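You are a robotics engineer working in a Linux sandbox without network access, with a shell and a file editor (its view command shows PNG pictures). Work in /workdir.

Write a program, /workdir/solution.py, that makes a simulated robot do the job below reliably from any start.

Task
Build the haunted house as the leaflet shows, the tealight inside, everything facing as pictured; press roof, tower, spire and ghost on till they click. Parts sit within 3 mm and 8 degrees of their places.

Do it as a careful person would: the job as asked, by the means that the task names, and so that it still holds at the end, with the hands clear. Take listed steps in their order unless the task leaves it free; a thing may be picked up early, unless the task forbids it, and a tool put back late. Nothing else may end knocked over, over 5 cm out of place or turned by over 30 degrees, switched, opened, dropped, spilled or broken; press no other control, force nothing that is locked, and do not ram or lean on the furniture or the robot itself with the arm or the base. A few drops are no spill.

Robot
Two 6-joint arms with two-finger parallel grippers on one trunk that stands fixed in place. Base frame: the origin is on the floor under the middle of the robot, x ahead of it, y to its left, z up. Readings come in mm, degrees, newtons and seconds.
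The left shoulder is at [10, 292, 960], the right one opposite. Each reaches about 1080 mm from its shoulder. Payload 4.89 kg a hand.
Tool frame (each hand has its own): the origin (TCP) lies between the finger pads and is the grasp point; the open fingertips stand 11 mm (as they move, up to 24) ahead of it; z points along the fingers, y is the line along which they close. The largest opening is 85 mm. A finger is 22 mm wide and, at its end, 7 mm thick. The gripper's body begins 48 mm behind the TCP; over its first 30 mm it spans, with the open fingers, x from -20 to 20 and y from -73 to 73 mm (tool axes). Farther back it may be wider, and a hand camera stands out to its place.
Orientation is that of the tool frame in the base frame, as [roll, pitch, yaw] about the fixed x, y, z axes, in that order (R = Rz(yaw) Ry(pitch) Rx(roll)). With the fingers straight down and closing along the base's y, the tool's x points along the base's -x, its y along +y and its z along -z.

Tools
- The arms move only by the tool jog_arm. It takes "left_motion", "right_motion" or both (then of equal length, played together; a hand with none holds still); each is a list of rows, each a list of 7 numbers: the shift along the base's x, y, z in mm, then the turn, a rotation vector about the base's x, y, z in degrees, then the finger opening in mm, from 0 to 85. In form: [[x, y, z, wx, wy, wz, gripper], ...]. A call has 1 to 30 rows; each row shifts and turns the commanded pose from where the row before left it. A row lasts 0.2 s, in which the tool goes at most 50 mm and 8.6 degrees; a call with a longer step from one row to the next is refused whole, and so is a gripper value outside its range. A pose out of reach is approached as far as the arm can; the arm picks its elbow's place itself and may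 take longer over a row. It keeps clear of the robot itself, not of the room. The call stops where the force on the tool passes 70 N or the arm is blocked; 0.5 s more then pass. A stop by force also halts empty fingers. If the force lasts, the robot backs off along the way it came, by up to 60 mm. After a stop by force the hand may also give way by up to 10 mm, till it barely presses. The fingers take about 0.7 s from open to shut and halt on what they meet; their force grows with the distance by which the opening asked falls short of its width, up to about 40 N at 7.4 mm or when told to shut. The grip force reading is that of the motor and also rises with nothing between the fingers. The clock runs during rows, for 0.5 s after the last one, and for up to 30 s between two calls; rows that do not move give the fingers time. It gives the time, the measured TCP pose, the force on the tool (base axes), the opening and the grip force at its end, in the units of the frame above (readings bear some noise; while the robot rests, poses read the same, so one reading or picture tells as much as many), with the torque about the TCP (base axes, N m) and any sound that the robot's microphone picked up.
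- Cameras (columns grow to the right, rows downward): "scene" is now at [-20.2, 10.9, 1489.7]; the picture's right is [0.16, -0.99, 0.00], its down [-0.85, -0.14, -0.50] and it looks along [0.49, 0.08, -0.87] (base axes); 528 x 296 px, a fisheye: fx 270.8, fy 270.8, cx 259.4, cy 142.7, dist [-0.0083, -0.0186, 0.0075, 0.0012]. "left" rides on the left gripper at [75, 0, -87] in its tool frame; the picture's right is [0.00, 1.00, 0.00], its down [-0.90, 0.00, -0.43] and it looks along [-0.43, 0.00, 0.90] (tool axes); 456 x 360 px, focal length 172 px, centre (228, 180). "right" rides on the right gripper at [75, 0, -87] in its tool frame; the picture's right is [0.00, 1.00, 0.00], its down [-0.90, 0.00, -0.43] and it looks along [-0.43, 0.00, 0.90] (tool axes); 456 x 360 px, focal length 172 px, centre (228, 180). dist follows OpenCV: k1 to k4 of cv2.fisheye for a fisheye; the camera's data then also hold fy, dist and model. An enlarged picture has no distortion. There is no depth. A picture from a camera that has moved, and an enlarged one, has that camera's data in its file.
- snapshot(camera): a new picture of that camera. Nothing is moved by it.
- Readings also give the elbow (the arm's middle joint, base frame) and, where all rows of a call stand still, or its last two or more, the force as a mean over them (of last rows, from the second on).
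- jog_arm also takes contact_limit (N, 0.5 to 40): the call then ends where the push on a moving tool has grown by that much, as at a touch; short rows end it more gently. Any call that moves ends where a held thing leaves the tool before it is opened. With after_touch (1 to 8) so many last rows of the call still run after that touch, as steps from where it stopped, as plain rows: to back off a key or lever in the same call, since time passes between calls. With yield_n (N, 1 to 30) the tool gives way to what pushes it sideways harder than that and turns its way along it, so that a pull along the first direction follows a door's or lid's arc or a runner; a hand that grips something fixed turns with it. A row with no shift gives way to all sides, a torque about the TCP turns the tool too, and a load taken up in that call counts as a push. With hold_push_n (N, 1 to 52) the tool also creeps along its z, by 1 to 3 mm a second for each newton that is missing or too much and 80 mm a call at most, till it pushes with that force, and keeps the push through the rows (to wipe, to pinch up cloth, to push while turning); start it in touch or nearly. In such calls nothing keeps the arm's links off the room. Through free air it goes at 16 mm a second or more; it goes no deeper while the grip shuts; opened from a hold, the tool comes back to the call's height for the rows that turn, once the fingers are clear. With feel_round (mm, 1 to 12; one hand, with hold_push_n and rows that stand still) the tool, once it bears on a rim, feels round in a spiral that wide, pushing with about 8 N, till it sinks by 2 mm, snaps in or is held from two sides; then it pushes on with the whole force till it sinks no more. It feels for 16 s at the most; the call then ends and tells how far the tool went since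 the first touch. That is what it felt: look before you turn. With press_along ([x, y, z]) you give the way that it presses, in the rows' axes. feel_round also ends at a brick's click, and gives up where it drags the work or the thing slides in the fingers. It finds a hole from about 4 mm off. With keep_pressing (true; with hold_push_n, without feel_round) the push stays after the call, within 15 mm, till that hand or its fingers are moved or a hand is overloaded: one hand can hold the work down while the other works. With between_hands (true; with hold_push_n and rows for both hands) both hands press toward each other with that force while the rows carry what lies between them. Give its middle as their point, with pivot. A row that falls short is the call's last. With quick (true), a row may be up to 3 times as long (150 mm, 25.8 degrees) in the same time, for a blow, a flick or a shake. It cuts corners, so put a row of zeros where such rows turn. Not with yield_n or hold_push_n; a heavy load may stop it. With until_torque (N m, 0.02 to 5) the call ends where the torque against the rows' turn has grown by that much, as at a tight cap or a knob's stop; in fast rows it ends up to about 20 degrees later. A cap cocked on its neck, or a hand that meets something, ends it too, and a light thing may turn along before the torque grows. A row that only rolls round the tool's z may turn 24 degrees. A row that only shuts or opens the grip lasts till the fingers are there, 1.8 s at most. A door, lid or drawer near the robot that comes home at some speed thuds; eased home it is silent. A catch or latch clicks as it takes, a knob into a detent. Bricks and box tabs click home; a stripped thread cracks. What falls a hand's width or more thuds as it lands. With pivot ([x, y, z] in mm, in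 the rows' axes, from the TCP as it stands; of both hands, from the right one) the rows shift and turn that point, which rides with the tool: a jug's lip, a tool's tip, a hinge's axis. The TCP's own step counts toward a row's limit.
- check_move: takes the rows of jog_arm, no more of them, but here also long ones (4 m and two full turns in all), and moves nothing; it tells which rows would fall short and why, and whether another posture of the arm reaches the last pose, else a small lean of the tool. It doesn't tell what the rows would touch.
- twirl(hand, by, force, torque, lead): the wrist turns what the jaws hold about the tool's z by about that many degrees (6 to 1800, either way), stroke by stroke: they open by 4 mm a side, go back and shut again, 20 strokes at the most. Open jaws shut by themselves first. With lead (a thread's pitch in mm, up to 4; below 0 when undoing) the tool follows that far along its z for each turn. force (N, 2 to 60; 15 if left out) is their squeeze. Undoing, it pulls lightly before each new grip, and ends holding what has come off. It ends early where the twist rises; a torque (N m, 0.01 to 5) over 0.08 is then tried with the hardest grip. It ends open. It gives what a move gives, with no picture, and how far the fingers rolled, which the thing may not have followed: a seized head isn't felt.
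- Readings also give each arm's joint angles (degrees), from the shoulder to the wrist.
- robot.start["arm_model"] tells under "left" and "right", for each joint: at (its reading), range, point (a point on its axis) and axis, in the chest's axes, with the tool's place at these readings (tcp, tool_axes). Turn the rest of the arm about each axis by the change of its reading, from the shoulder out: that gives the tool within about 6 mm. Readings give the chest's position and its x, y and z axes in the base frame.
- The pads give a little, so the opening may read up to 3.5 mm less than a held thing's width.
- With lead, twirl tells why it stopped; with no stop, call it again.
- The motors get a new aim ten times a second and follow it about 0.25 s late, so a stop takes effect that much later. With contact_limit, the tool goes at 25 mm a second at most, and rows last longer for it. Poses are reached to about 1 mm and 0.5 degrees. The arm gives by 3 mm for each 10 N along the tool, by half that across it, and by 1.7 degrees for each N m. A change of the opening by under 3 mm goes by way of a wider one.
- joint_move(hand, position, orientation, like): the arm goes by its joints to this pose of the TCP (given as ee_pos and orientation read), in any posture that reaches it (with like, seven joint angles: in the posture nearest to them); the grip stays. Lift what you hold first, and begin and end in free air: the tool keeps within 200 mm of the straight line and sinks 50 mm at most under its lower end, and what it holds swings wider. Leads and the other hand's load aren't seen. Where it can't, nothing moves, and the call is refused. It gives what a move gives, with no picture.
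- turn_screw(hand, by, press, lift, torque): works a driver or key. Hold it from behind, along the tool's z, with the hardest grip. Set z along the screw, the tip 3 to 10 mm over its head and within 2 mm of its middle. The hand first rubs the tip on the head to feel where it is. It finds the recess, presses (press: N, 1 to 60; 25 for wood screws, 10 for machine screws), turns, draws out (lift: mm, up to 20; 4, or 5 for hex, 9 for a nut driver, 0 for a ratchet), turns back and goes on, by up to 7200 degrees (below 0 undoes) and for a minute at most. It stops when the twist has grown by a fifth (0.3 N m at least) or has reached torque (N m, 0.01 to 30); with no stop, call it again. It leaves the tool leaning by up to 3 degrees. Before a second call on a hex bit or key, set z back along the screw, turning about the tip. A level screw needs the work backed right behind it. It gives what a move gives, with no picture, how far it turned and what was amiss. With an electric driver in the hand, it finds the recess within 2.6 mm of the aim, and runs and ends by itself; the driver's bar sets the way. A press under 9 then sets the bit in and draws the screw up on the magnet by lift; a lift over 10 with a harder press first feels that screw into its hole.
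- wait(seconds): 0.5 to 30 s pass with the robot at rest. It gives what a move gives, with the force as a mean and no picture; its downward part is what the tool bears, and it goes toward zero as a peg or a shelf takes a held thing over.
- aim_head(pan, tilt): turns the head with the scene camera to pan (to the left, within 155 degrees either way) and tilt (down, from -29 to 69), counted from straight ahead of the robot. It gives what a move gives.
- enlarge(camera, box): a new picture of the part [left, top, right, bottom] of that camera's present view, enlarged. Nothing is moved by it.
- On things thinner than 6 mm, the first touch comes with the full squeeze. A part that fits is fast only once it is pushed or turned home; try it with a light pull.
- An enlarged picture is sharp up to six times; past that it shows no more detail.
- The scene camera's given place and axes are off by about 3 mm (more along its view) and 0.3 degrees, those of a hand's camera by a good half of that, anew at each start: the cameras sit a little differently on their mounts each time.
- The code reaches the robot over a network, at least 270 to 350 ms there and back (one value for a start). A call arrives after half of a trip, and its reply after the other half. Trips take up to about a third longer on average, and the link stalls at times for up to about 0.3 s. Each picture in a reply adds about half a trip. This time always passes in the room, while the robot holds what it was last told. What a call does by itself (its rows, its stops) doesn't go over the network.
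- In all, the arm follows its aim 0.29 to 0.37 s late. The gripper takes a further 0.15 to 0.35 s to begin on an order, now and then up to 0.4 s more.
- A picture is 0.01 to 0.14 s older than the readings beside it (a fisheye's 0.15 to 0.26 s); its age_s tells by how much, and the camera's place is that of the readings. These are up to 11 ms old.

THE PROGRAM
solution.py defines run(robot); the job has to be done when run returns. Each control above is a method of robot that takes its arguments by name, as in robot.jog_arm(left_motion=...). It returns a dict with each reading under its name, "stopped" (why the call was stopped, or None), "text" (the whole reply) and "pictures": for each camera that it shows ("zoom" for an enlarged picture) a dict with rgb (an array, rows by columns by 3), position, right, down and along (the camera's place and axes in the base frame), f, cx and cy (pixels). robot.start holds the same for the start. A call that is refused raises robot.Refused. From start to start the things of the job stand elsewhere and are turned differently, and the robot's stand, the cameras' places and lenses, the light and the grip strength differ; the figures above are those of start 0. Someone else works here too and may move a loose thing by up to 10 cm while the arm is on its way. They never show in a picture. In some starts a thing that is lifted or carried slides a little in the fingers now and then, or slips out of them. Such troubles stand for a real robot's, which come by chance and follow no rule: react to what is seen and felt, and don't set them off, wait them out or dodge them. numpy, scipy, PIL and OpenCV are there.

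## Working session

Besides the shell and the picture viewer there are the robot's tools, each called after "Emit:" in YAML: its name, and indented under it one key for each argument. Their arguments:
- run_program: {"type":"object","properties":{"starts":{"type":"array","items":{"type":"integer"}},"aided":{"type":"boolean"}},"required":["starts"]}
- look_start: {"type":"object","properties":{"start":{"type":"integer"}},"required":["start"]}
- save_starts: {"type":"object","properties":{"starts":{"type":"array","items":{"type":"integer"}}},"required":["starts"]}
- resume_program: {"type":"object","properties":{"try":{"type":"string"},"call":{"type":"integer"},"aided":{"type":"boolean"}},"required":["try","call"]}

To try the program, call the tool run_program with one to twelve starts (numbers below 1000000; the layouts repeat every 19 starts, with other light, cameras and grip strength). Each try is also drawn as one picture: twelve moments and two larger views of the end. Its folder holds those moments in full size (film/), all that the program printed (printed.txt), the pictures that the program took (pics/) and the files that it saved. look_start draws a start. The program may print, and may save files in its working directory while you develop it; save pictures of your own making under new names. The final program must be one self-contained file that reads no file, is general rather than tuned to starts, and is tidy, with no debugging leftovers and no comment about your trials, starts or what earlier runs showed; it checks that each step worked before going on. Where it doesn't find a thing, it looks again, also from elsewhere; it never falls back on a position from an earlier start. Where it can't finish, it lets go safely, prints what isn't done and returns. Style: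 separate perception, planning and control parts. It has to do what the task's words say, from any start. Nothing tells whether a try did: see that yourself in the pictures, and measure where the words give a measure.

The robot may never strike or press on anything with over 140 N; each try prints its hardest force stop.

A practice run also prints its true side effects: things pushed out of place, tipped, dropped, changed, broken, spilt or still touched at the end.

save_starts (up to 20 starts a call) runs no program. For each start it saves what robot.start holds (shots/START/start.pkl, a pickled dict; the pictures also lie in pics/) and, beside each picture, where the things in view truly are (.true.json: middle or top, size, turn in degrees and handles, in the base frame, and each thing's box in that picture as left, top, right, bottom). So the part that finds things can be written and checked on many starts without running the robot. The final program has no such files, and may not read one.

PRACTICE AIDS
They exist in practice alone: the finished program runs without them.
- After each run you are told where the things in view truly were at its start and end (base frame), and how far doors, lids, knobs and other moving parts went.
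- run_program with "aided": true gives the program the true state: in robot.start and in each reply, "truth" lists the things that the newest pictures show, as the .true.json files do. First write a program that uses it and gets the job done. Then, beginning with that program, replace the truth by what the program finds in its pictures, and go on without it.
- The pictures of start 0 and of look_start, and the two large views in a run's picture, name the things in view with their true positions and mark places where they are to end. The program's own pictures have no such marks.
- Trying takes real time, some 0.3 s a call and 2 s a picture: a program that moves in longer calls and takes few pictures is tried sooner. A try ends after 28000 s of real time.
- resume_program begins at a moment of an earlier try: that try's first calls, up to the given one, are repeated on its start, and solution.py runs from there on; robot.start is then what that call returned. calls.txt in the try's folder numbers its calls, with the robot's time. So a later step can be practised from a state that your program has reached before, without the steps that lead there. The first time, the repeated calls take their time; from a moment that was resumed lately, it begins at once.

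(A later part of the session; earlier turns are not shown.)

```bash
cd /workdir && sed -n 1,420p src/e_control.py
```

```text
# ======================================================================================
# Control
# ======================================================================================


SQUEEZE = 12                    # an opening this much under a part's width gives the full grip


class Setback(Exception):
    """A step went otherwise than planned; the table has to be looked over before going on."""


class Arm:
    """Moves one tool to absolute poses, keeping track of the pose that the robot was told."""

    def __init__(self, robot, side):
        self.robot, self.side, self.reading = robot, side, robot.start
        self.reach = Reach(robot.start, side)
        self.aim, self.opening = self.pose, OPEN
        self.clicked, self.knocks = False, 0

    @property
    def pose(self):
        pose = frame(*self.reading[self.side + "_ee_pos"])
        pose[:3, :3] = Rotation.from_euler("xyz", self.reading[self.side + "_orientation"], degrees=True).as_matrix()
        return pose

    @property
    def width(self):
        return float(self.reading[self.side + "_gripper_width"])

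    def jog(self, steps, **options):
        """Plays the steps with the present opening; tells whether they ended at a touch that was asked for."""
        rows = [[*map(float, step), float(self.opening)] for step in steps]
        self.reading = self.robot.jog_arm(**{self.side + "_motion": rows}, **options)
        text, stopped = self.reading["text"], self.reading["stopped"]
        self.clicked |= bool(re.search("heard:.*(snap|click)", text))
        if stopped and "left the tool" not in stopped:
            if "as much as was asked" in stopped or "feel_round" in options:
                return True
            self.knocks += 1
        if stopped or "out of reach" in text:
            self.aim = self.pose
            raise Setback(stopped or "a pose was out of reach")
        return False

    def move(self, goal, speed=40.0, via=(), **options):
        """Goes to the goal, gently at both ends, with at most speed mm in a row."""
        waypoints = [self.aim, *via, goal]
        marks = np.cumsum([0] + [self.reach.length(a, b, speed, 7.0) for a, b in zip(waypoints, waypoints[1:])])
        count = max(1, int(np.ceil(1.3 * marks[-1])) + (marks[-1] > 0.5))
        middles = np.arange(count) + 0.5
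        way = np.cumsum(np.minimum(1, np.minimum(middles, count - middles) / max(1, 0.22 * count)))
        columns = [np.interp(way / way[-1] * marks[-1], marks, column)
                   for column in zip(*map(self.reach.split, waypoints))]
        poses = [self.aim] + [tool_pose(*values) for values in zip(*columns)] + [goal]
        steps = [np.r_[b[:3, 3] - a[:3, 3], untwist(b @ inv(a))[3:]] for a, b in zip(poses, poses[1:])]
        self.aim = goal
        return any(self.jog(steps[i:i + 30], **options) for i in range(0, len(steps), 30))

    def glide(self, goal, speed, via=()):
        """A move that ends in free air, where any error that the relative steps have added up to can be taken out."""
        self.move(goal, speed, via)
        if self.reach.length(self.aim, self.pose, 3.5, 1.5) > 1:
            self.aim, = self.reach.between(self.aim, self.pose, [0.5])

    def feel(self, rise, force, speed=4.0):
        """Goes straight up or down till the push has grown by force; tells whether it has."""
        touched = self.move(raised(self.aim, rise), speed, contact_limit=force)
        if touched:
            self.aim = raised(self.aim, self.pose[2, 3] - self.aim[2, 3])
        return touched

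    def lower(self, goal):
        """Goes over the goal and straight down to it; tells whether something has stopped it on the way."""
        self.move(raised(goal, self.aim[2, 3] - goal[2, 3]))
        return self.feel(goal[2, 3] - self.aim[2, 3], 5, 5)

    def feel_round(self, force):
        """Searches in a small spiral for the hole that the held part bears on the rim of."""
        self.jog(np.zeros((4, 6)), hold_push_n=force, feel_round=4, press_along=[0, 0, -1])
        self.aim = self.pose

    def grip(self, opening):
        self.opening = opening
        self.jog(np.zeros((1, 6)))

    def align(self, goal, point, within=0.35):
        """Nudges the tool till a point that rides with it is over its goal, in spite of the joints' friction."""
        local = apply(inv(goal), point)
        for gain in (0.4, 0.6, 0.6, 0.6, 0.6, 0.6):
            miss, turned = point - apply(self.pose, local), untwist(goal @ inv(self.pose))[3:]
            if norm(miss[:2]) < within and abs(miss[2]) < 1.0 and norm(turned) < 0.6:
                break
            aim = turn(*gain * turned) @ self.aim
            aim[:3, 3] = self.aim[:3, 3] + gain * (goal[:3, 3] - self.pose[:3, 3])
            self.move(aim)


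class Worker:
    """Moves the right hand about the table and finds the things on it with the hand's camera."""

    def __init__(self, robot):
        self.robot, self.arm = robot, Arm(robot, "right")
        self.scene = Scene(Bench(self.arm.reach.shoulder[:2] + (630, 10)))
        self.planner = Planner(self.arm.reach, self.scene)
        self.correction = np.eye(4)     # from the camera's given pose to its true one
        self.shifts = itertools.cycle([(0, 0), (25, 40), (-25, -30), (25, -30), (-25, 40)])
        self.held = None

    def travel(self, goal, descend=True):
        """Goes up, across and, unless told not to, down to the goal."""
        arm = self.arm
        if self.held is None and arm.opening != OPEN:
            arm.grip(OPEN)
        route = self.planner.route(arm.aim, goal, arm.width if self.held else OPEN, self.held)
        if route is None:
            raise Setback("there is no clear way")
        for *via, waypoint in (route[:1], route[1:], [goal])[:3 if descend else 2]:
            if via or arm.reach.length(arm.aim, waypoint, 0.5, 0.2) > 1:
                arm.glide(waypoint, 25 if self.held else 40, via)

    def picture(self, box, occluders=()):
        reply = self.robot.enlarge(camera="right", box=[int(round(value)) for value in box])
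        fingers = Thing("fingers", self.arm.pose, finger_shape(self.arm.width))
        return View(reply["pictures"]["zoom"], self.correction, [*occluders, fingers])

    def look(self, points, occluders, margin):
        """An enlarged view of the points and of margin mm around them."""
        camera = self.robot.start["pictures"]["right"]
        size = np.array(camera["rgb"].shape[1::-1])
        local = apply(inv(self.arm.pose @ CAMERA_MOUNT), points)
        pixels = [camera["cx"], camera["cy"]] + camera["f"] * local[:, :2] / np.maximum(local[:, 2:], 20)
        span = np.ptp(pixels, axis=0) + 2 * margin * camera["f"] / max(local[:, 2].mean(), 20)
        half = np.clip((span / size).max(), 1 / 6, 1) * size / 2
        middle = np.clip((pixels.min(0) + pixels.max(0)) / 2, half, size - half)
        return self.picture(np.r_[middle - half, middle + half], occluders)

    def wide_view(self):
        return self.picture([0, 0, *self.robot.start["pictures"]["right"]["rgb"].shape[1::-1]])

    def look_at(self, thing, margin=12):
        return self.look(thing.vertices, self.scene.things(thing), margin)

    def views_of(self, point, size, distance, slant, count, target=None):
        """Views of what lies within size of the point, each from another side."""
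        rays = []
        for _ in range(count):
            tool = self.planner.viewpoint(self.arm.aim, point, distance, slant, rays, target=target)
            if tool is not None:
                self.travel(tool)
                view = self.look(point[None], self.scene.things(target), size)
                rays.append(unit(point - view.eye))
                yield view

    def overview(self, offsets, heading=0, zoom=2):
        """Views from above, of points at these offsets from the mat's middle."""
        bench, views = self.scene.bench, []
        width, height = self.robot.start["pictures"]["right"]["rgb"].shape[1::-1]
        for offset in offsets:
            point = np.r_[bench.middle + offset, bench.height]
            tool = self.planner.viewpoint(self.arm.aim, point, 430, 0, gaze=0, headings=[heading])
            if tool is not None:
                self.travel(tool)
                views.append(self.picture([width / 2 * (1 - 1 / zoom), 0, width / 2 * (1 + 1 / zoom), height / zoom]))
        return views

    def survey(self, round_number):
        """Views of the whole work area, each time from other places, so that the arm's shadow falls elsewhere too."""
        shift = np.array(next(self.shifts))
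        if round_number % 2 == 0:
            return self.overview(shift + [(-100, 130), (-100, -120), (115, -120), (115, 130)])
        return self.overview(shift + [(-40, 240), (40, 20), (-40, -180), (150, -100), (150, 150)], -90)

    def evidences(self, views, without=None, detail=1.2):
        return [Evidence(view, self.scene.bench, self.scene.things(without), detail) for view in views]

    def explore(self):
        """Finds the mat, the base, the rack and the loose parts, and calibrates the camera."""
        scene, bench = self.scene, self.scene.bench
        offsets = (0, 60), (-170, 160), (150, 160), (0, 340)
        if not any(bench.find_mat(self.overview([offset], zoom=1)) for offset in offsets):
            raise Setback("the mat is not in sight")
        for round_number in range(3):
            views = self.survey(round_number)
            scene.base, scene.rack, scene.loose, bench.clutter = None, None, [], []
            bench.find_mat(views)
            bench.find_leaflet(views)
            match, base = find_standing(self.evidences(views), Thing("base", np.eye(4)), bench.height)
            scene.base = base if match > 0.35 else None
            if scene.base and (rack := find_rack(self.evidences(views), bench.height)):
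                break
        else:
            raise Setback("the base or the rack is not in sight")
        scene.rack, *scene.loose = rack
        scene.lost = [Thing(name, np.eye(4)) for name in ("roof", "spire", "tower", "tealight", "ghost")]
        bench.find_clutter(views, scene.things())
        for thing in list(scene.lost):
            match, found = find_standing(self.evidences(views), thing, bench.height)
            if match > 0.4 and scene.allows(found):
                scene.settle(thing, found.pose)
        bench.find_clutter(views, scene.things())
        self.calibrate()
        self.seek_lost(views)

    def calibrate(self):
        """Measures the base, the table's height and how the camera sits on its mount."""
        scene = self.scene
        views = list(self.views_of(apply(scene.base.pose, [0, 0, 25]), 105, 250, 22, 5, scene.base))
        if len(views) < 3:
            raise Setback("the base cannot be seen from enough sides")
        pose, _ = measure_resting(views[0], scene.base)
        pose, share = fit(views, scene.base.shape, pose, (3, 3, 3, 0, 0, 3), camera_spread=(3, 3, 3, 0.3, 0.3, 0.3),
                          reaches=(3, 3, 2, 2, 1.5, 1, 1, 0.7, 0.5))
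        if share < 0.7 or min(fit([view], scene.base.shape, pose, (0,) * 6, reaches=[1])[1] for view in views) < 0.55:
            raise Setback("the views of the base disagree")
        self.correction = inv(views[0].given) @ views[0].pose
        for thing in scene.things():
            thing.pose = raised(thing.pose, pose[2, 3] - scene.bench.height)
        scene.base.pose, scene.bench.height = pose, pose[2, 3]

    def review(self):
        """Looks the table over again and finds what has moved."""
        scene = self.scene
        for round_number in range(3):
            views = self.survey(round_number)
            self.find_house(views)
            for thing in list(scene.loose):
                in_rack = scene.rack.shape.distance(apply(inv(scene.rack.pose), thing.pose[None, :3, 3]))[0] < 0
                if not in_rack and max(e.match(thing) for e in self.evidences(views, thing)) < 0.1:
                    scene.lose(thing)
            self.seek_lost(views)
            if not scene.lost:
                return

    def find_house(self, views):
        """Follows the base, with what is built on it, if it has been moved."""
        scene = self.scene
        house = merged("base", scene.house(), scene.base.pose)
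        evidences = [Evidence(view, scene.bench, [scene.rack]) for view in views]
        match, found = find_standing(evidences, house, scene.bench.height)
        if match > max(evidence.match(house) for evidence in evidences) + 0.15:
            scene.place_house(found.pose)

    def seek_lost(self, views):
        """Takes a close look wherever the views show the colour of a lost part, first near its last place."""
        scene = self.scene
        for thing in list(scene.lost):
            evidences, visited = self.evidences(views), []
            spots = [(strength / (1 + norm(point - thing.middle) / 250), point) for evidence in evidences
                     for strength, point in evidence.spots(thing, scene.bench.height + 15)]
            for _, point in sorted(spots, key=lambda spot: -spot[0]):
                if thing in scene.lost and len(visited) < 3 and all(norm(point - other) > 45 for other in visited):
                    visited.append(point)
                    self.examine(thing, point)

    def examine(self, thing, point):
        """Looks for the part near the point from three sides, and notes how it stands or lies."""
        views = list(self.views_of(point, thing.radius + 45, 260, 24, 3))
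        if (pose := locate(views, thing, point, self.scene)) is not None:
            self.scene.settle(thing, pose)

    def measure(self, thing, view, off):
        """Corrects the pose of a resting part; one that isn't there is lost."""
        pose, share = measure_resting(view, thing, off)
        if share < 0.45:
            self.scene.lose(thing)
            raise Setback(f"the {thing.name} is not where it was")
        thing.pose = pose

    def find_face(self, ghost):
        """Looks at the ghost from one side after another; tells whether its face has shown."""
        votes = np.zeros(7)
        for view in self.views_of(ghost.middle, 35, 170, 38, 6, ghost):
            before = ghost.pose
            self.measure(ghost, view, 8)
            lobes = round(yaw_of(inv(before) @ ghost.pose) / (360 / 7))
            votes = np.roll(votes, -lobes) + face_votes(self.evidences([view], ghost, 5.0)[0], ghost)
            if votes.max() > max(12, 2 * np.sort(votes)[-2]):
                ghost.pose = ghost.pose @ frame(yaw=votes.argmax() * 360 / 7)
                return True
        return False


class Builder(Worker):
    """Picks the parts up and fits them, checking each step."""

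    def __init__(self, robot):
        super().__init__(robot)
        self.grasp = None       # the grasp last made or tried
        self.sighting = None    # the held part's pose in the camera's frame
        self.last = None        # the part last worked on
        self.explored = False
        self.setbacks = []

    def approach(self, thing, seat):
        """Plans from a close view of the part, and brings the open hand over it."""
        if plan := self.planner.plan(thing, seat):
            self.travel(self.planner.hover(thing, plan.grasp))
        for view in [self.look_at(thing, 20)] if plan else self.views_of(thing.middle, thing.radius + 15, 200, 20, 1):
            self.measure(thing, view, 8)
        plan = self.planner.plan(thing, seat)
        if plan is None:
            self.make_room(thing)
            self.scene.lose(thing)
            raise Setback(f"the {thing.name} cannot be gripped where it lies")
        self.travel(self.planner.hover(thing, plan.grasp))
        return plan

    def make_room(self, thing):
        if other := self.planner.hindrance(thing):
            plan = self.approach(other, None)
            self.take_hold(other, plan.grasp)
            self.set_down(plan.goal)

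    def take_hold(self, thing, grasp):
        """Goes down round the part, looks once more, and shuts the fingers."""
        arm, self.grasp = self.arm, grasp
        arm.opening, arm.clicked = grasp.opening, False
        blocked, expected = arm.lower(raised(grasp.tool, 2)), thing.middle
        if not blocked:
            self.measure(thing, self.look_at(thing), 3)
        if blocked or norm(thing.middle - expected) > 2.5:
            self.scene.lose(thing)
            raise Setback(f"the {thing.name} is not between the fingers")
        flat = np.ptp(thing.vertices[:, 2]) < 10        # then the fingertips have to brush its support
        tool = raised(frame(*(thing.middle - expected)) @ grasp.tool, -1.5 * flat)
        arm.move(tool)
        arm.align(tool, apply(tool, [0, 0, fingertip(grasp.width)]), 0.8)
        arm.grip(max(0, grasp.width - SQUEEZE))
        arm.jog(np.zeros((2, 6)))
        if not self.gripping():
            self.scene.lose(thing)
            raise Setback(f"the fingers missed the {thing.name}")
        view = self.look_at(thing)
        pose, share = fit([view], thing.shape, thing.pose, (1, 1, 0, 0, 0, 1.5), frame(*thing.middle))
        thing.pose = pose if share > 0.5 else thing.pose
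        self.held, self.sighting = thing, inv(view.pose) @ thing.pose

    def gripping(self):
        return max(0.6 * self.grasp.width, self.arm.opening + 1.5) < self.arm.width < self.grasp.width + 5

    def held_pose(self):
        return self.arm.pose @ CAMERA_MOUNT @ self.correction @ self.sighting

    def measure_hold(self):
        """Looks how the part sits in the fingers now; gives its pose in the tool's frame."""
        arm, thing = self.arm, self.held
        if not self.gripping():
            raise Setback(f"the {thing.name} has slipped out")
        thing.pose = self.held_pose()
        view = self.look_at(thing, 14)
        thing.pose = view.pose @ self.sighting
        thing.pose, _ = measure_held(view, thing, arm.pose @ frame(z=fingertip(arm.width) - 6))
        self.sighting = inv(view.pose) @ thing.pose
        return inv(arm.pose) @ thing.pose

    def measure_base(self):
        """Corrects the base's pose; tells whether it was where it had been."""
        base = self.scene.base
        for off in (4, 8):
            pose, share = measure_resting(self.look_at(base, 8), base, off)
            if share > 0.55:
                self.scene.place_house(pose)
                return off == 4
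            self.find_house([self.wide_view()])
        raise Setback("the base is not where it was")

    def carry(self, goal, height):
        """Takes the held part to a place at least that high over a goal."""
        arm = self.arm
        arm.move(raised(arm.aim, 6), 4)
        self.held.pose = self.held_pose()
        self.travel(raised(goal, height) @ inv(self.held.pose) @ arm.pose, descend=False)
        self.held.pose = self.held_pose()

    def release(self):
        """Opens the fingers and draws the hand up out of the way."""
        arm = self.arm
        arm.grip(self.grasp.opening)
        arm.jog(np.zeros((1, 6)))
        self.held = None
        self.withdraw()

    def withdraw(self):
        arm = self.arm
        for rise in range(70, 200, 20):
            if self.planner.clearance(raised(arm.pose, rise), OPEN, self.scene.obstacles()) > 6:
                break
        else:
            rise = 70
        arm.glide(raised(arm.aim, rise), 12)
        arm.grip(OPEN)

    def check_room(self, tool):
        if self.planner.clearance(tool, self.grasp.opening, self.scene.obstacles(self.held), strain=1.04) < 0.2:
            raise Setback(f"the hand has no room to place the {self.held.name} as it holds it")

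    def set_down(self, goal):
        """Puts the held part on the mat."""
        arm, thing = self.arm, self.held
        self.carry(goal, 20)
        tool = raised(goal, 6) @ inv(self.measure_hold())
        self.check_room(tool)
        if not arm.lower(tool):
            arm.feel(-14, 3, 1.5)
        thing.pose = goal
        self.release()
        if tilt_of(goal) > 5:
            self.scene.lose(thing)
            self.examine(thing, thing.middle)

    def line_up(self, seat, short):
        """Brings the held part just over its seat, going by fresh views of both."""
        arm, scene, thing = self.arm, self.scene, self.held
        entry, spare = thing.kind.entry, 4
        for _ in range(7):
            beside, above, turned = thing.offset(scene.base.pose @ seat)
```

```bash
cd /workdir && sed -n 420,570p src/e_control.py; cat dev/debug.py
```

```text
            beside, above, turned = thing.offset(scene.base.pose @ seat)
            if beside > 8 or turned > 8 or above < entry + 6:
                self.carry(scene.base.pose @ seat, entry + spare + 14)
            hold = self.measure_hold()
            if not self.measure_base():
                continue
            goal = scene.base.pose @ seat
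            tool = goal @ inv(hold)
            self.check_room(raised(tool, short))
            close = thing.offset(goal)[1] < entry + spare + 31
            if arm.lower(raised(tool, entry + spare + (0 if close else 14))):
                spare += 10         # the part hangs lower in the fingers than it seemed to
                arm.glide(raised(arm.aim, 20), 6)
            elif close:
                return arm.align(raised(tool, entry + spare), apply(goal, [0, 0, entry + spare]))
            thing.pose = self.held_pose()
        raise Setback(f"the {thing.name} cannot be brought over its seat")

    def press_home(self, goal, short=0.0, search=False):
        """Pushes the held part down into its seat, or to that far short of it; tells whether it is in."""
        arm, thing = self.arm, self.held

        def gap():
            thing.pose = self.held_pose()
            return thing.offset(goal)[1] - short

        arm.feel(-gap() - (0 if short else 5), 5, 3)
        if search and not arm.clicked and gap() > 0 and not thing.has_entered(goal):
            arm.feel_round(10)
        for force in (14, 28) if thing.kind.clicks else (8,):
            if not arm.clicked and (gap() > 1 or thing.kind.clicks) and thing.has_entered(goal):
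                arm.feel(-max(gap(), 0) - (0 if short else 12), force, 1.5)
        if arm.clicked and gap() > 1:       # the hand gives way after a touch, and may have raised the house
            arm.move(raised(arm.aim, -gap()), 2)
        if thing.kind.clicks and not arm.clicked:
            self.measure_hold()
        return arm.clicked or gap() < 1.5 or not thing.kind.clicks and thing.has_entered(goal)

    def insert(self, seat, short):
        """Takes the held part to its seat and presses it home, or to that far short of it."""
        arm, scene, thing = self.arm, self.scene, self.held
        for attempt in range(5):
            self.line_up(seat, short)
            goal = scene.base.pose @ seat
            if self.press_home(goal, short, search=attempt > 0 or thing.kind.clicks):
                return
            arm.glide(raised(arm.aim, thing.kind.entry + 18 - thing.offset(goal)[1]), 6)
            thing.pose = self.held_pose()
        raise Setback(f"the {thing.name} does not go into its seat")

    def check_seats(self, parts):
        """Looks whether the parts sit in their seats, if need be from other sides; one that doesn't is lost."""
        self.measure_base()
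        overall = self.look(np.concatenate([part.vertices for part in parts]), [], 12)
        for part in parts:
            overall.occluders[:-1] = self.scene.things(part)
            others = self.views_of(part.middle, part.radius + 10, 200, 30, 2, part)
            if not any(is_there(view, part) for view in itertools.chain([overall], others)):
                self.scene.lose(part)
                raise Setback(f"the {part.name} is not in its seat")

    def fit_part(self):
        """One attempt at the leaflet's next step; tells whether its part is fitted."""
        scene = self.scene
        step = scene.open_steps()[0]
        name, seat = LEAFLET[step]
        goal = scene.base.pose @ seat
        parts = [part for part in scene.loose if part.name == name]
        if not parts:
            raise Setback(f"no {name} is in sight")
        thing = min(parts, key=lambda part: (not part.has_entered(goal), part is not self.last, -part.middle[0]))
        self.last, entered = thing, thing.has_entered(goal)
        if thing.kind.clicks or not thing.sits(goal):
            facing_known = name != "ghost" or entered or tilt_of(thing.pose) < 5 and self.find_face(thing)
            plan = self.approach(thing, seat if facing_known else None)
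            self.take_hold(thing, plan.grasp)
            if entered:
                self.press_home(goal)
            elif plan.final:
                short = round(plan.goal[2, 3] - goal[2, 3])
                self.insert(inv(scene.base.pose) @ raised(plan.goal, -short), short)
            else:
                self.set_down(plan.goal)
                return False
            self.release()
        scene.seat(thing, step)
        self.check_seats([thing] if thing.kind.clicks else list(scene.seated.values()))
        return True

    def let_go(self):
        """Frees the hand safely: a part still in it goes onto the mat, unless it has clicked into the house."""
        arm, thing = self.arm, self.held
        if thing and self.gripping() and not arm.clicked:
            hold = self.measure_hold()
            plan = self.planner.to_mat(thing, self.grasp._replace(tool=thing.pose @ inv(hold)), lambda goal: True)
            if plan and self.planner.route(arm.aim, raised(plan.goal, 20) @ inv(hold), arm.width, thing):
                return self.set_down(plan.goal)
            arm.feel(self.scene.bench.height - thing.vertices[:, 2].min(), 4)
        if thing:
            self.scene.lose(thing)
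        if arm.opening != OPEN:
            self.release()

    def persist(self, action, attempts):
        """Repeats the action till it tells of success, putting things in order after each setback.

        It gives up if the arm keeps knocking into things, or if the same setback keeps coming back.
        """
        troubled, first = False, len(self.setbacks)
        for _ in range(attempts):
            try:
                if troubled:
                    self.let_go()
                    if self.explored:
                        self.review()
                troubled = False
                if action():
                    return True
            except (Setback, self.robot.Refused, cv2.error, np.linalg.LinAlgError, QhullError) as setback:
                troubled = True
                self.setbacks.append(str(setback))
                if self.arm.knocks > 2 or self.setbacks[first:].count(str(setback)) > 5:
                    break
        return False

    def build(self):
        """Follows the leaflet; gives the names of the parts that are not fitted."""
        self.explored = self.persist(lambda: self.explore() or True, 3)
        for _ in range(2 * len(LEAFLET) if self.explored else 0):
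            if not self.scene.open_steps() or not self.persist(self.fit_part, 14):
                break
        self.persist(self.stand_clear, 2)
        return [LEAFLET[step][0] for step in self.scene.open_steps()]

    def stand_clear(self):
        self.let_go()
        self.travel(tool_pose(520, self.scene.bench.middle[1] + 40, self.scene.bench.height + 340))
        return True


def run(robot):
    Arm(robot, "left").move(tool_pose(450, 400, 1080))
    builder = Builder(robot)
    if missing := builder.build():
        print(f"Not fitted: {', '.join(missing)}. Last setbacks: {'; '.join(builder.setbacks[-2:])}.")
    else:
        print("The haunted house is built.")


# ---- development only ----
import time as _time, traceback as _tb
_LOG = open("log.txt", "w")
def say(*a):
    print(*[np.round(x, 2).tolist() if isinstance(x, (np.ndarray, float, np.floating)) else x for x in a], file=_LOG, flush=True)
_S = {"n": 0, "t": 0, "truth": []}
def _pose(p):
    return f"[{p[0,3]:.1f} {p[1,3]:.1f} {p[2,3]:.1f} yaw {yaw_of(p):.1f} tilt {tilt_of(p):.1f}]"
def _truth(name, near=None):
    ts = [t for t in _S["truth"] if name.split()[0] in t["name"] and (name != "tower" or "spire" not in t["name"])]
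    if near is not None and ts: ts = [min(ts, key=lambda t: norm(np.array(t["centre"]) - near))]
    return [(t["centre"], t["yaw"], t["tilt"]) for t in ts]
def _draw(view, shape, pose, name):
    im = (255 * (view.rgb / 255.) ** 0.7).astype(np.uint8)
    for u in view.pixels(view.edge_points(shape, pose)[0]):
        cv2.circle(im, tuple(int(round(x)) for x in u * 8), 6, (255, 0, 0), -1, cv2.LINE_AA, 3)
    _S["n"] += 1
    cv2.imwrite(f"ov{_S['n']:03d}_{name.replace(' ', '_')}.jpg", im[..., ::-1])
    return f"ov{_S['n']:03d}"
def _wrap(owner, name, after=None, before=None):
    get = owner.get if isinstance(owner, dict) else lambda n: getattr(owner, n)
    f = get(name)
    def g(*a, **k):
        if before: before(*a, **k)
        t = _time.process_time()
        r = f(*a, **k)
        _S["dt"] = _time.process_time() - t
        if after: after(r, *a, **k)
        return r
    owner.__setitem__(name, g) if isinstance(owner, dict) else setattr(owner, name, g)
_jog = Arm.jog
def _j(self, steps, **o):
    try:
        return _jog(self, steps, **o)
    finally:
        r = self.reading; _S["t"] = r["t"]; _S["truth"] = r.get("truth", [])
        extra = [l[:150] for l in r["text"].split("\n") if not l.startswith(("left_", "right_", "t:", "stops so far", "chest", "head", "right joints", "left joints")) and "as much as was asked" not in l]
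        if extra or o or r["stopped"]:
            say("    jog", r["t"], o, _pose(self.pose @ DOWN), r[self.side + "_wrist_force"], self.width, "TOUCH" if r["stopped"] else "", extra)
Arm.jog = _j
_G = globals()
_wrap(Worker, "picture", lambda r, s, *a, **k: None)
_wrap(_G, "measure_resting", lambda r, v, t, *a: say("  rest", t.name, _pose(r[0]), "share", r[1], "moved", apply(r[0], t.centre) - t.middle, wrap(yaw_of(r[0]) - yaw_of(t.pose)), _draw(v, t.shape, r[0], t.name), _truth(t.name, t.middle)))
_wrap(_G, "measure_held", lambda r, v, t, p: say("  held", t.name, "share", r[1], "slid", untwist(inv(p) @ r[0] @ inv(t.pose) @ p), _draw(v, t.shape, r[0], "held_" + t.name), apply(r[0], t.centre), _truth(t.name, t.middle)))
_wrap(_G, "find_standing", lambda r, e, t, f: say("  standing", t.name, r[0], _pose(r[1].pose), f"{_S['dt']:.1f}s"))
_wrap(_G, "locate", lambda r, v, t, p, s: say("  locate", t.name, f"{_S['dt']:.1f}s", r is not None and (_pose(r), apply(r, t.centre).round(1).tolist(), [_draw(x, t.shape, r, "lying") for x in v]), _truth(t.name, p)))
_wrap(_G, "face_votes", lambda r, e, g: say("  face", r))
def _fit(r, views, shape, pose, spread, *a, **k):
    who = _tb.extract_stack()[-3].name
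    if who in ("calibrate", "take_hold", "is_there"):
        say("  fit", who, _pose(r[0]), "share", r[1], "change", untwist(inv(pose) @ r[0]), _draw(views[0], shape, r[0], who))
_wrap(_G, "fit", _fit)
def _plan(kind):
    def f(r, s, t, *a, **k):
        if _tb.extract_stack()[-4].name != "<lambda>": say("  plan", kind, t.name, f"{_S['dt']:.1f}s", r and ("tool", s.reach.split(r.grasp.tool).round(), r.grasp.width, r.grasp.opening, "to", s.reach.split(r.goal @ inv(t.pose) @ r.grasp.tool).round(), "tilt", round(tilt_of(r.goal)), "z", round(r.goal[2, 3])))
    return f
_wrap(Planner, "to_seat", _plan("seat")); _wrap(Planner, "to_mat", _plan("mat"))
_wrap(Planner, "route", lambda r, s, a, b, o, h=None: (r is None or _S["dt"] > 3 or h) and say("  route", f"{_S['dt']:.1f}s", r and [p[:3, 3].round().tolist() for p in r]))
_wrap(Worker, "calibrate", lambda r, s: say("calibrated", untwist(s.correction), "mat", s.scene.bench.middle, s.scene.bench.height, "leaflet", _pose(s.scene.bench.leaflet), "clutter", len(s.scene.bench.clutter)))
_wrap(Builder, "fit_part", None, lambda s: say("=====", LEAFLET[s.scene.open_steps()[0]][0], _S["t"]))
_wrap(Bench, "find_mat", lambda r, s, v: say("  mat", s.middle, r, len(v), s.cast))
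_wrap(Worker, "review", None, lambda s: say("== review", _S["t"], [t.name for t in s.scene.lost]))
_wrap(Worker, "examine", lambda r, s, t, p: say("  examined", t.name, p, t in s.scene.loose and _pose(t.pose)))
_wrap(Builder, "release", None, lambda s: say("  release clicked", s.arm.clicked, s.held and _truth(s.held.name, s.held.middle)))
_glide = Arm.glide
def _gl(self, goal, *a):
    _glide(self, goal, *a)
    if self.aim is not goal: say("    resync", self.reading["t"], self.aim[:3, 3] - goal[:3, 3], untwist(self.aim @ inv(goal))[3:])
Arm.glide = _gl
_align = Arm.align
def _al(self, goal, point, *a):
    _align(self, goal, point, *a)
    say("    aligned", point - apply(self.pose, apply(inv(goal), point)), untwist(goal @ inv(self.pose))[3:])
Arm.align = _al
_si = Setback.__init__
def _sb(self, *a):
    _si(self, *a); say("!!! SETBACK", _S["t"], *a)
Setback.__init__ = _sb
_run = run
def run(robot):
    _run(robot)
    T = {}
    for cam in ("right", "scene"):
        for t in robot.snapshot(camera=cam).get("truth", []): T[(t["name"], tuple(t["centre"]))] = t
    b = [t for t in T.values() if t["name"] == "house base"]
    if not b: return
    B = frame(*b[0]["centre"][:2], 740, b[0]["yaw"]); bad = []
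    for (n, seat), tn, h in zip(LEAFLET, ["battery tealight"] + 3 * ["window wall"] + ["door wall", "house roof", "house tower", "tower spire", "yard ghost"], [17, 35, 35, 35, 35, 28, 22, 30, 21]):
        c = apply(B @ seat, [0, 0, h]); ts = [t for t in T.values() if t["name"] == tn]
        t = min(ts, key=lambda t: norm(c - t["centre"])) if ts else None
        dy = t and wrap(t["yaw"] - yaw_of(B @ seat), KINDS[n].spin) * (KINDS[n].spin > 15)
        if not t or norm(c - t["centre"]) > 2.5 or abs(dy) > 6 or t["tilt"] > 4: bad.append((n, t and (np.round(t["centre"] - c).tolist(), round(dy), t["tilt"])))
    print("CHECK", bad or "ok"); say("CHECK", bad or "ok")
_wrap(Builder, "take_hold", lambda r, s, t, g: say("  gripped", t.name, s.arm.width, s.arm.reading["right_finger_force"]))
```

```bash
cd /workdir && cat src/b_fit.py
```

```text
# ======================================================================================
# Perception
# ======================================================================================


class View:
    """A picture with its camera, and what may stand in the way in it."""

    def __init__(self, picture, correction=np.eye(4), occluders=()):
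        self.rgb = np.ascontiguousarray(picture["rgb"][..., :3])
        self.image = cv2.GaussianBlur(self.rgb.astype(np.float32), (0, 0), 0.9)
        self.focal = picture["f"]
        self.centre = np.array([picture["cx"], picture["cy"]]) - 0.5
        self.given = np.eye(4)
        axes = np.array([picture["right"], picture["down"], picture["along"]], float).T
        self.given[:3, :3] = Rotation.from_matrix(axes).as_matrix()
        self.given[:3, 3] = picture["position"]
        self.pose = self.given @ correction
        self.occluders = list(occluders)

    @property
    def eye(self):
        return self.pose[:3, 3]

    def local(self, points):
        return (points - self.eye) @ self.pose[:3, :3]

    def pixels(self, points):
        local = self.local(points)
        return self.centre + self.focal * local[..., :2] / np.maximum(local[..., 2:], 1e-3)

    def shows(self, pixels, border=3):
        size = np.array(self.rgb.shape[1::-1])
        return np.all((pixels > border) & (pixels < size - 1 - border), axis=-1)

    def scale(self, point):
        """Pixels to a millimetre at that point."""
        return self.focal / max(self.local(point)[2], 30.0)

    def rays(self, pixels):
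        return unit(np.insert((np.asarray(pixels) - self.centre) / self.focal, 2, 1, axis=-1) @ self.pose[:3, :3].T)

    def at_height(self, pixels, z):
        rays = self.rays(pixels)
        return self.eye + rays * ((z - self.eye[2]) / np.minimum(rays[..., 2:], -1e-3))

    def unhidden(self, points):
        free = np.ones(len(points), bool)
        for other in self.occluders:
            back = inv(other.pose)
            margin = 0.8 if other.name == "fingers" else -0.3
            free &= ~other.shape.hides(apply(back, self.eye), apply(back, points), margin)
        return free

    def edge_points(self, shape, pose):
        """The shape's visible edge points, and the edges' normals in the picture."""
        eye = apply(inv(pose), self.eye)
        points, tangents = shape.outline(eye)
        keep = ~shape.hides(eye, points, -0.15)
        points, tangents = apply(pose, points[keep]), tangents[keep] @ pose[:3, :3].T
        keep = self.shows(self.pixels(points)) & self.unhidden(points)
        points, tangents = points[keep], tangents[keep]
        along = unit(self.pixels(points + 0.01 * tangents) - self.pixels(points))
        return points, np.c_[-along[:, 1], along[:, 0]]

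    def nearest_edges(self, pixels, normals, reach):
        """For each pixel, how far along its normal the picture has an edge, and how clear it is."""
        steps = np.arange(-int(1.5 * reach) - 3, int(1.5 * reach) + 4)
        along = np.c_[normals[:, 1], -normals[:, 0]]
        strip = 0
        for side in (-2, 0, 2):
            at = (pixels[:, None] + steps[:, None] * normals[:, None] + side * along[:, None]).astype(np.float32)
            strip = strip + cv2.remap(self.image, at[..., 0], at[..., 1], cv2.INTER_LINEAR,
                                      borderMode=cv2.BORDER_REPLICATE) / 3
        slope = norm(strip[:, 2:] - strip[:, :-2], axis=2)
        contrast = (slope / (strip[:, 1:-1].mean(2) + 25))[:, 1:-1]
        peaks = (slope[:, 1:-1] >= slope[:, 2:]) & (slope[:, 1:-1] > slope[:, :-2])
        clarity = peaks * contrast ** 2 / (contrast ** 2 + 0.07 ** 2)
        steps = steps[2:-2]
        rows, best = np.arange(len(pixels)), np.argmax(clarity * np.exp(-0.5 * (steps / reach) ** 2), axis=1)
        a, b, c = (slope[rows, best + k] for k in range(3))
        fraction = np.clip(0.5 * (a - c) / np.minimum(a - 2 * b + c, -1e-6), -0.5, 0.5)
        return steps[best] + fraction, clarity[rows, best]

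    def edge_scores(self, points, normals, blur):
        """How clear an edge across the normals the picture has at points (poses x points x 3)."""
        image = cv2.GaussianBlur(self.image, (0, 0), blur)
        gain = (blur + 0.5) / (image.mean(2, keepdims=True) + 25)
        gx, gy = (cv2.Sobel(image, cv2.CV_32F, *axis, ksize=1) * gain for axis in ((1, 0), (0, 1)))
        tensor = np.dstack([(gx * gx).sum(2), (gx * gy).sum(2), (gy * gy).sum(2)]).astype(np.float32)
        batches = np.array_split(self.pixels(points).astype(np.float32), 1 + len(points) // 30000)
        samples = np.concatenate([cv2.remap(tensor, at[..., 0], at[..., 1], cv2.INTER_LINEAR) for at in batches])
        xx, xy, yy = np.moveaxis(samples, 2, 0)
        across = xx * normals[:, 0] ** 2 + 2 * xy * normals[:, 0] * normals[:, 1] + yy * normals[:, 1] ** 2
        contrast = np.sqrt(np.maximum(2 * across - xx - yy, 0))
        return (contrast / (contrast + 0.15)).mean(1)


def sweep(view, shape, pose, pivot, ranges, step):
    """The pose that best meets the picture's edges on a grid of twists about the pivot frame."""
    points, normals = view.edge_points(shape, pose)
    if len(points) < 10:
        return pose
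    thin = slice(None, None, max(1, len(points) // 120))
    points, normals = apply(inv(pivot), points[thin]), normals[thin]
    turn_step = np.degrees(step / np.percentile(norm(points, axis=1), 80))
    counts = np.ceil(np.array(ranges) / np.repeat([step, turn_step], 3)).astype(int)
    grid = np.array(list(itertools.product(*(np.linspace(-r, r, 2 * n + 1) for r, n in zip(ranges, counts)))))
    turns = Rotation.from_rotvec(grid[:, 3:], degrees=True).as_matrix()
    moved = apply(pivot, points @ turns.transpose(0, 2, 1) + grid[:, None, :3])
    scores = view.edge_scores(moved, normals, max(1.0, 0.5 * step * view.scale(pivot[:3, 3])))
    nearness = 1 - 0.03 * ((grid / np.maximum(ranges, 1e-6)) ** 2).sum(1)
    return pivot @ twist(grid[np.argmax(scores * nearness)]) @ inv(pivot) @ pose


def edge_equations(view, shape, pose, pivot, reach):
    """Edge misfits in pixels, their weights, and their derivatives by the part's and the camera's twist."""
    points, normals = view.edge_points(shape, pose)
    if len(points) == 0:
        return np.zeros(0), np.zeros(0), np.zeros((0, 12))
    misfit, weight = view.nearest_edges(view.pixels(points), normals, reach)
    local = view.local(points)
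    push = view.focal / local[:, 2:] * np.c_[normals, -(normals * local[:, :2]).sum(1) / local[:, 2]]
    pivot_push = push @ view.pose[:3, :3].T @ pivot[:3, :3]
    return misfit, weight, np.c_[pivot_push, np.radians(np.cross(apply(inv(pivot), points), pivot_push)),
                                 -push, -np.radians(np.cross(local, push))]


def fit(views, shape, pose, spread, pivot=None, camera_spread=(0,) * 6, reaches=(1.6, 1.0, 0.7, 0.5, 0.4)):
    """Fits a pose to the views' edges, and with camera_spread also corrects the views' camera.

    spread tells how far the pose may be off, as a twist about the pivot frame (its own by default).
    Returns the pose and the share of its visible edges that the pictures bear out.
    """
    pivot = pose if pivot is None else pivot
    stiffness = 1 / np.maximum(np.r_[spread, camera_spread], 1e-4) ** 2
    total, share = np.zeros(12), 0.0
    for reach in reaches:
        pixels = max(2.0, reach * np.mean([view.scale(pose[:3, 3]) for view in views]))
        misfit, clarity, slopes = map(np.concatenate, zip(*(edge_equations(view, shape, pose, pivot, pixels)
                                                            for view in views)))
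        if len(misfit) < 10:
            return pose, 0.0
        change = np.zeros(12)
        for width in pixels * np.array([1, 0.7, 0.5, 0.5]):
            weight = 0.1 * clarity / (1 + ((misfit - slopes @ change) / width) ** 2) ** 2
            change = np.linalg.solve((slopes.T * weight) @ slopes + np.diag(stiffness),
                                     (slopes.T * weight) @ misfit - stiffness * total)
        total += change
        move = pivot @ twist(change[:6]) @ inv(pivot)
        pose, pivot = move @ pose, move @ pivot
        for view in views if any(camera_spread) else ():
            view.pose = view.pose @ twist(change[6:])
        share = np.mean((np.abs(misfit - slopes @ change) < 0.7 * pixels) & (clarity > 0.25))
    return pose, share
```

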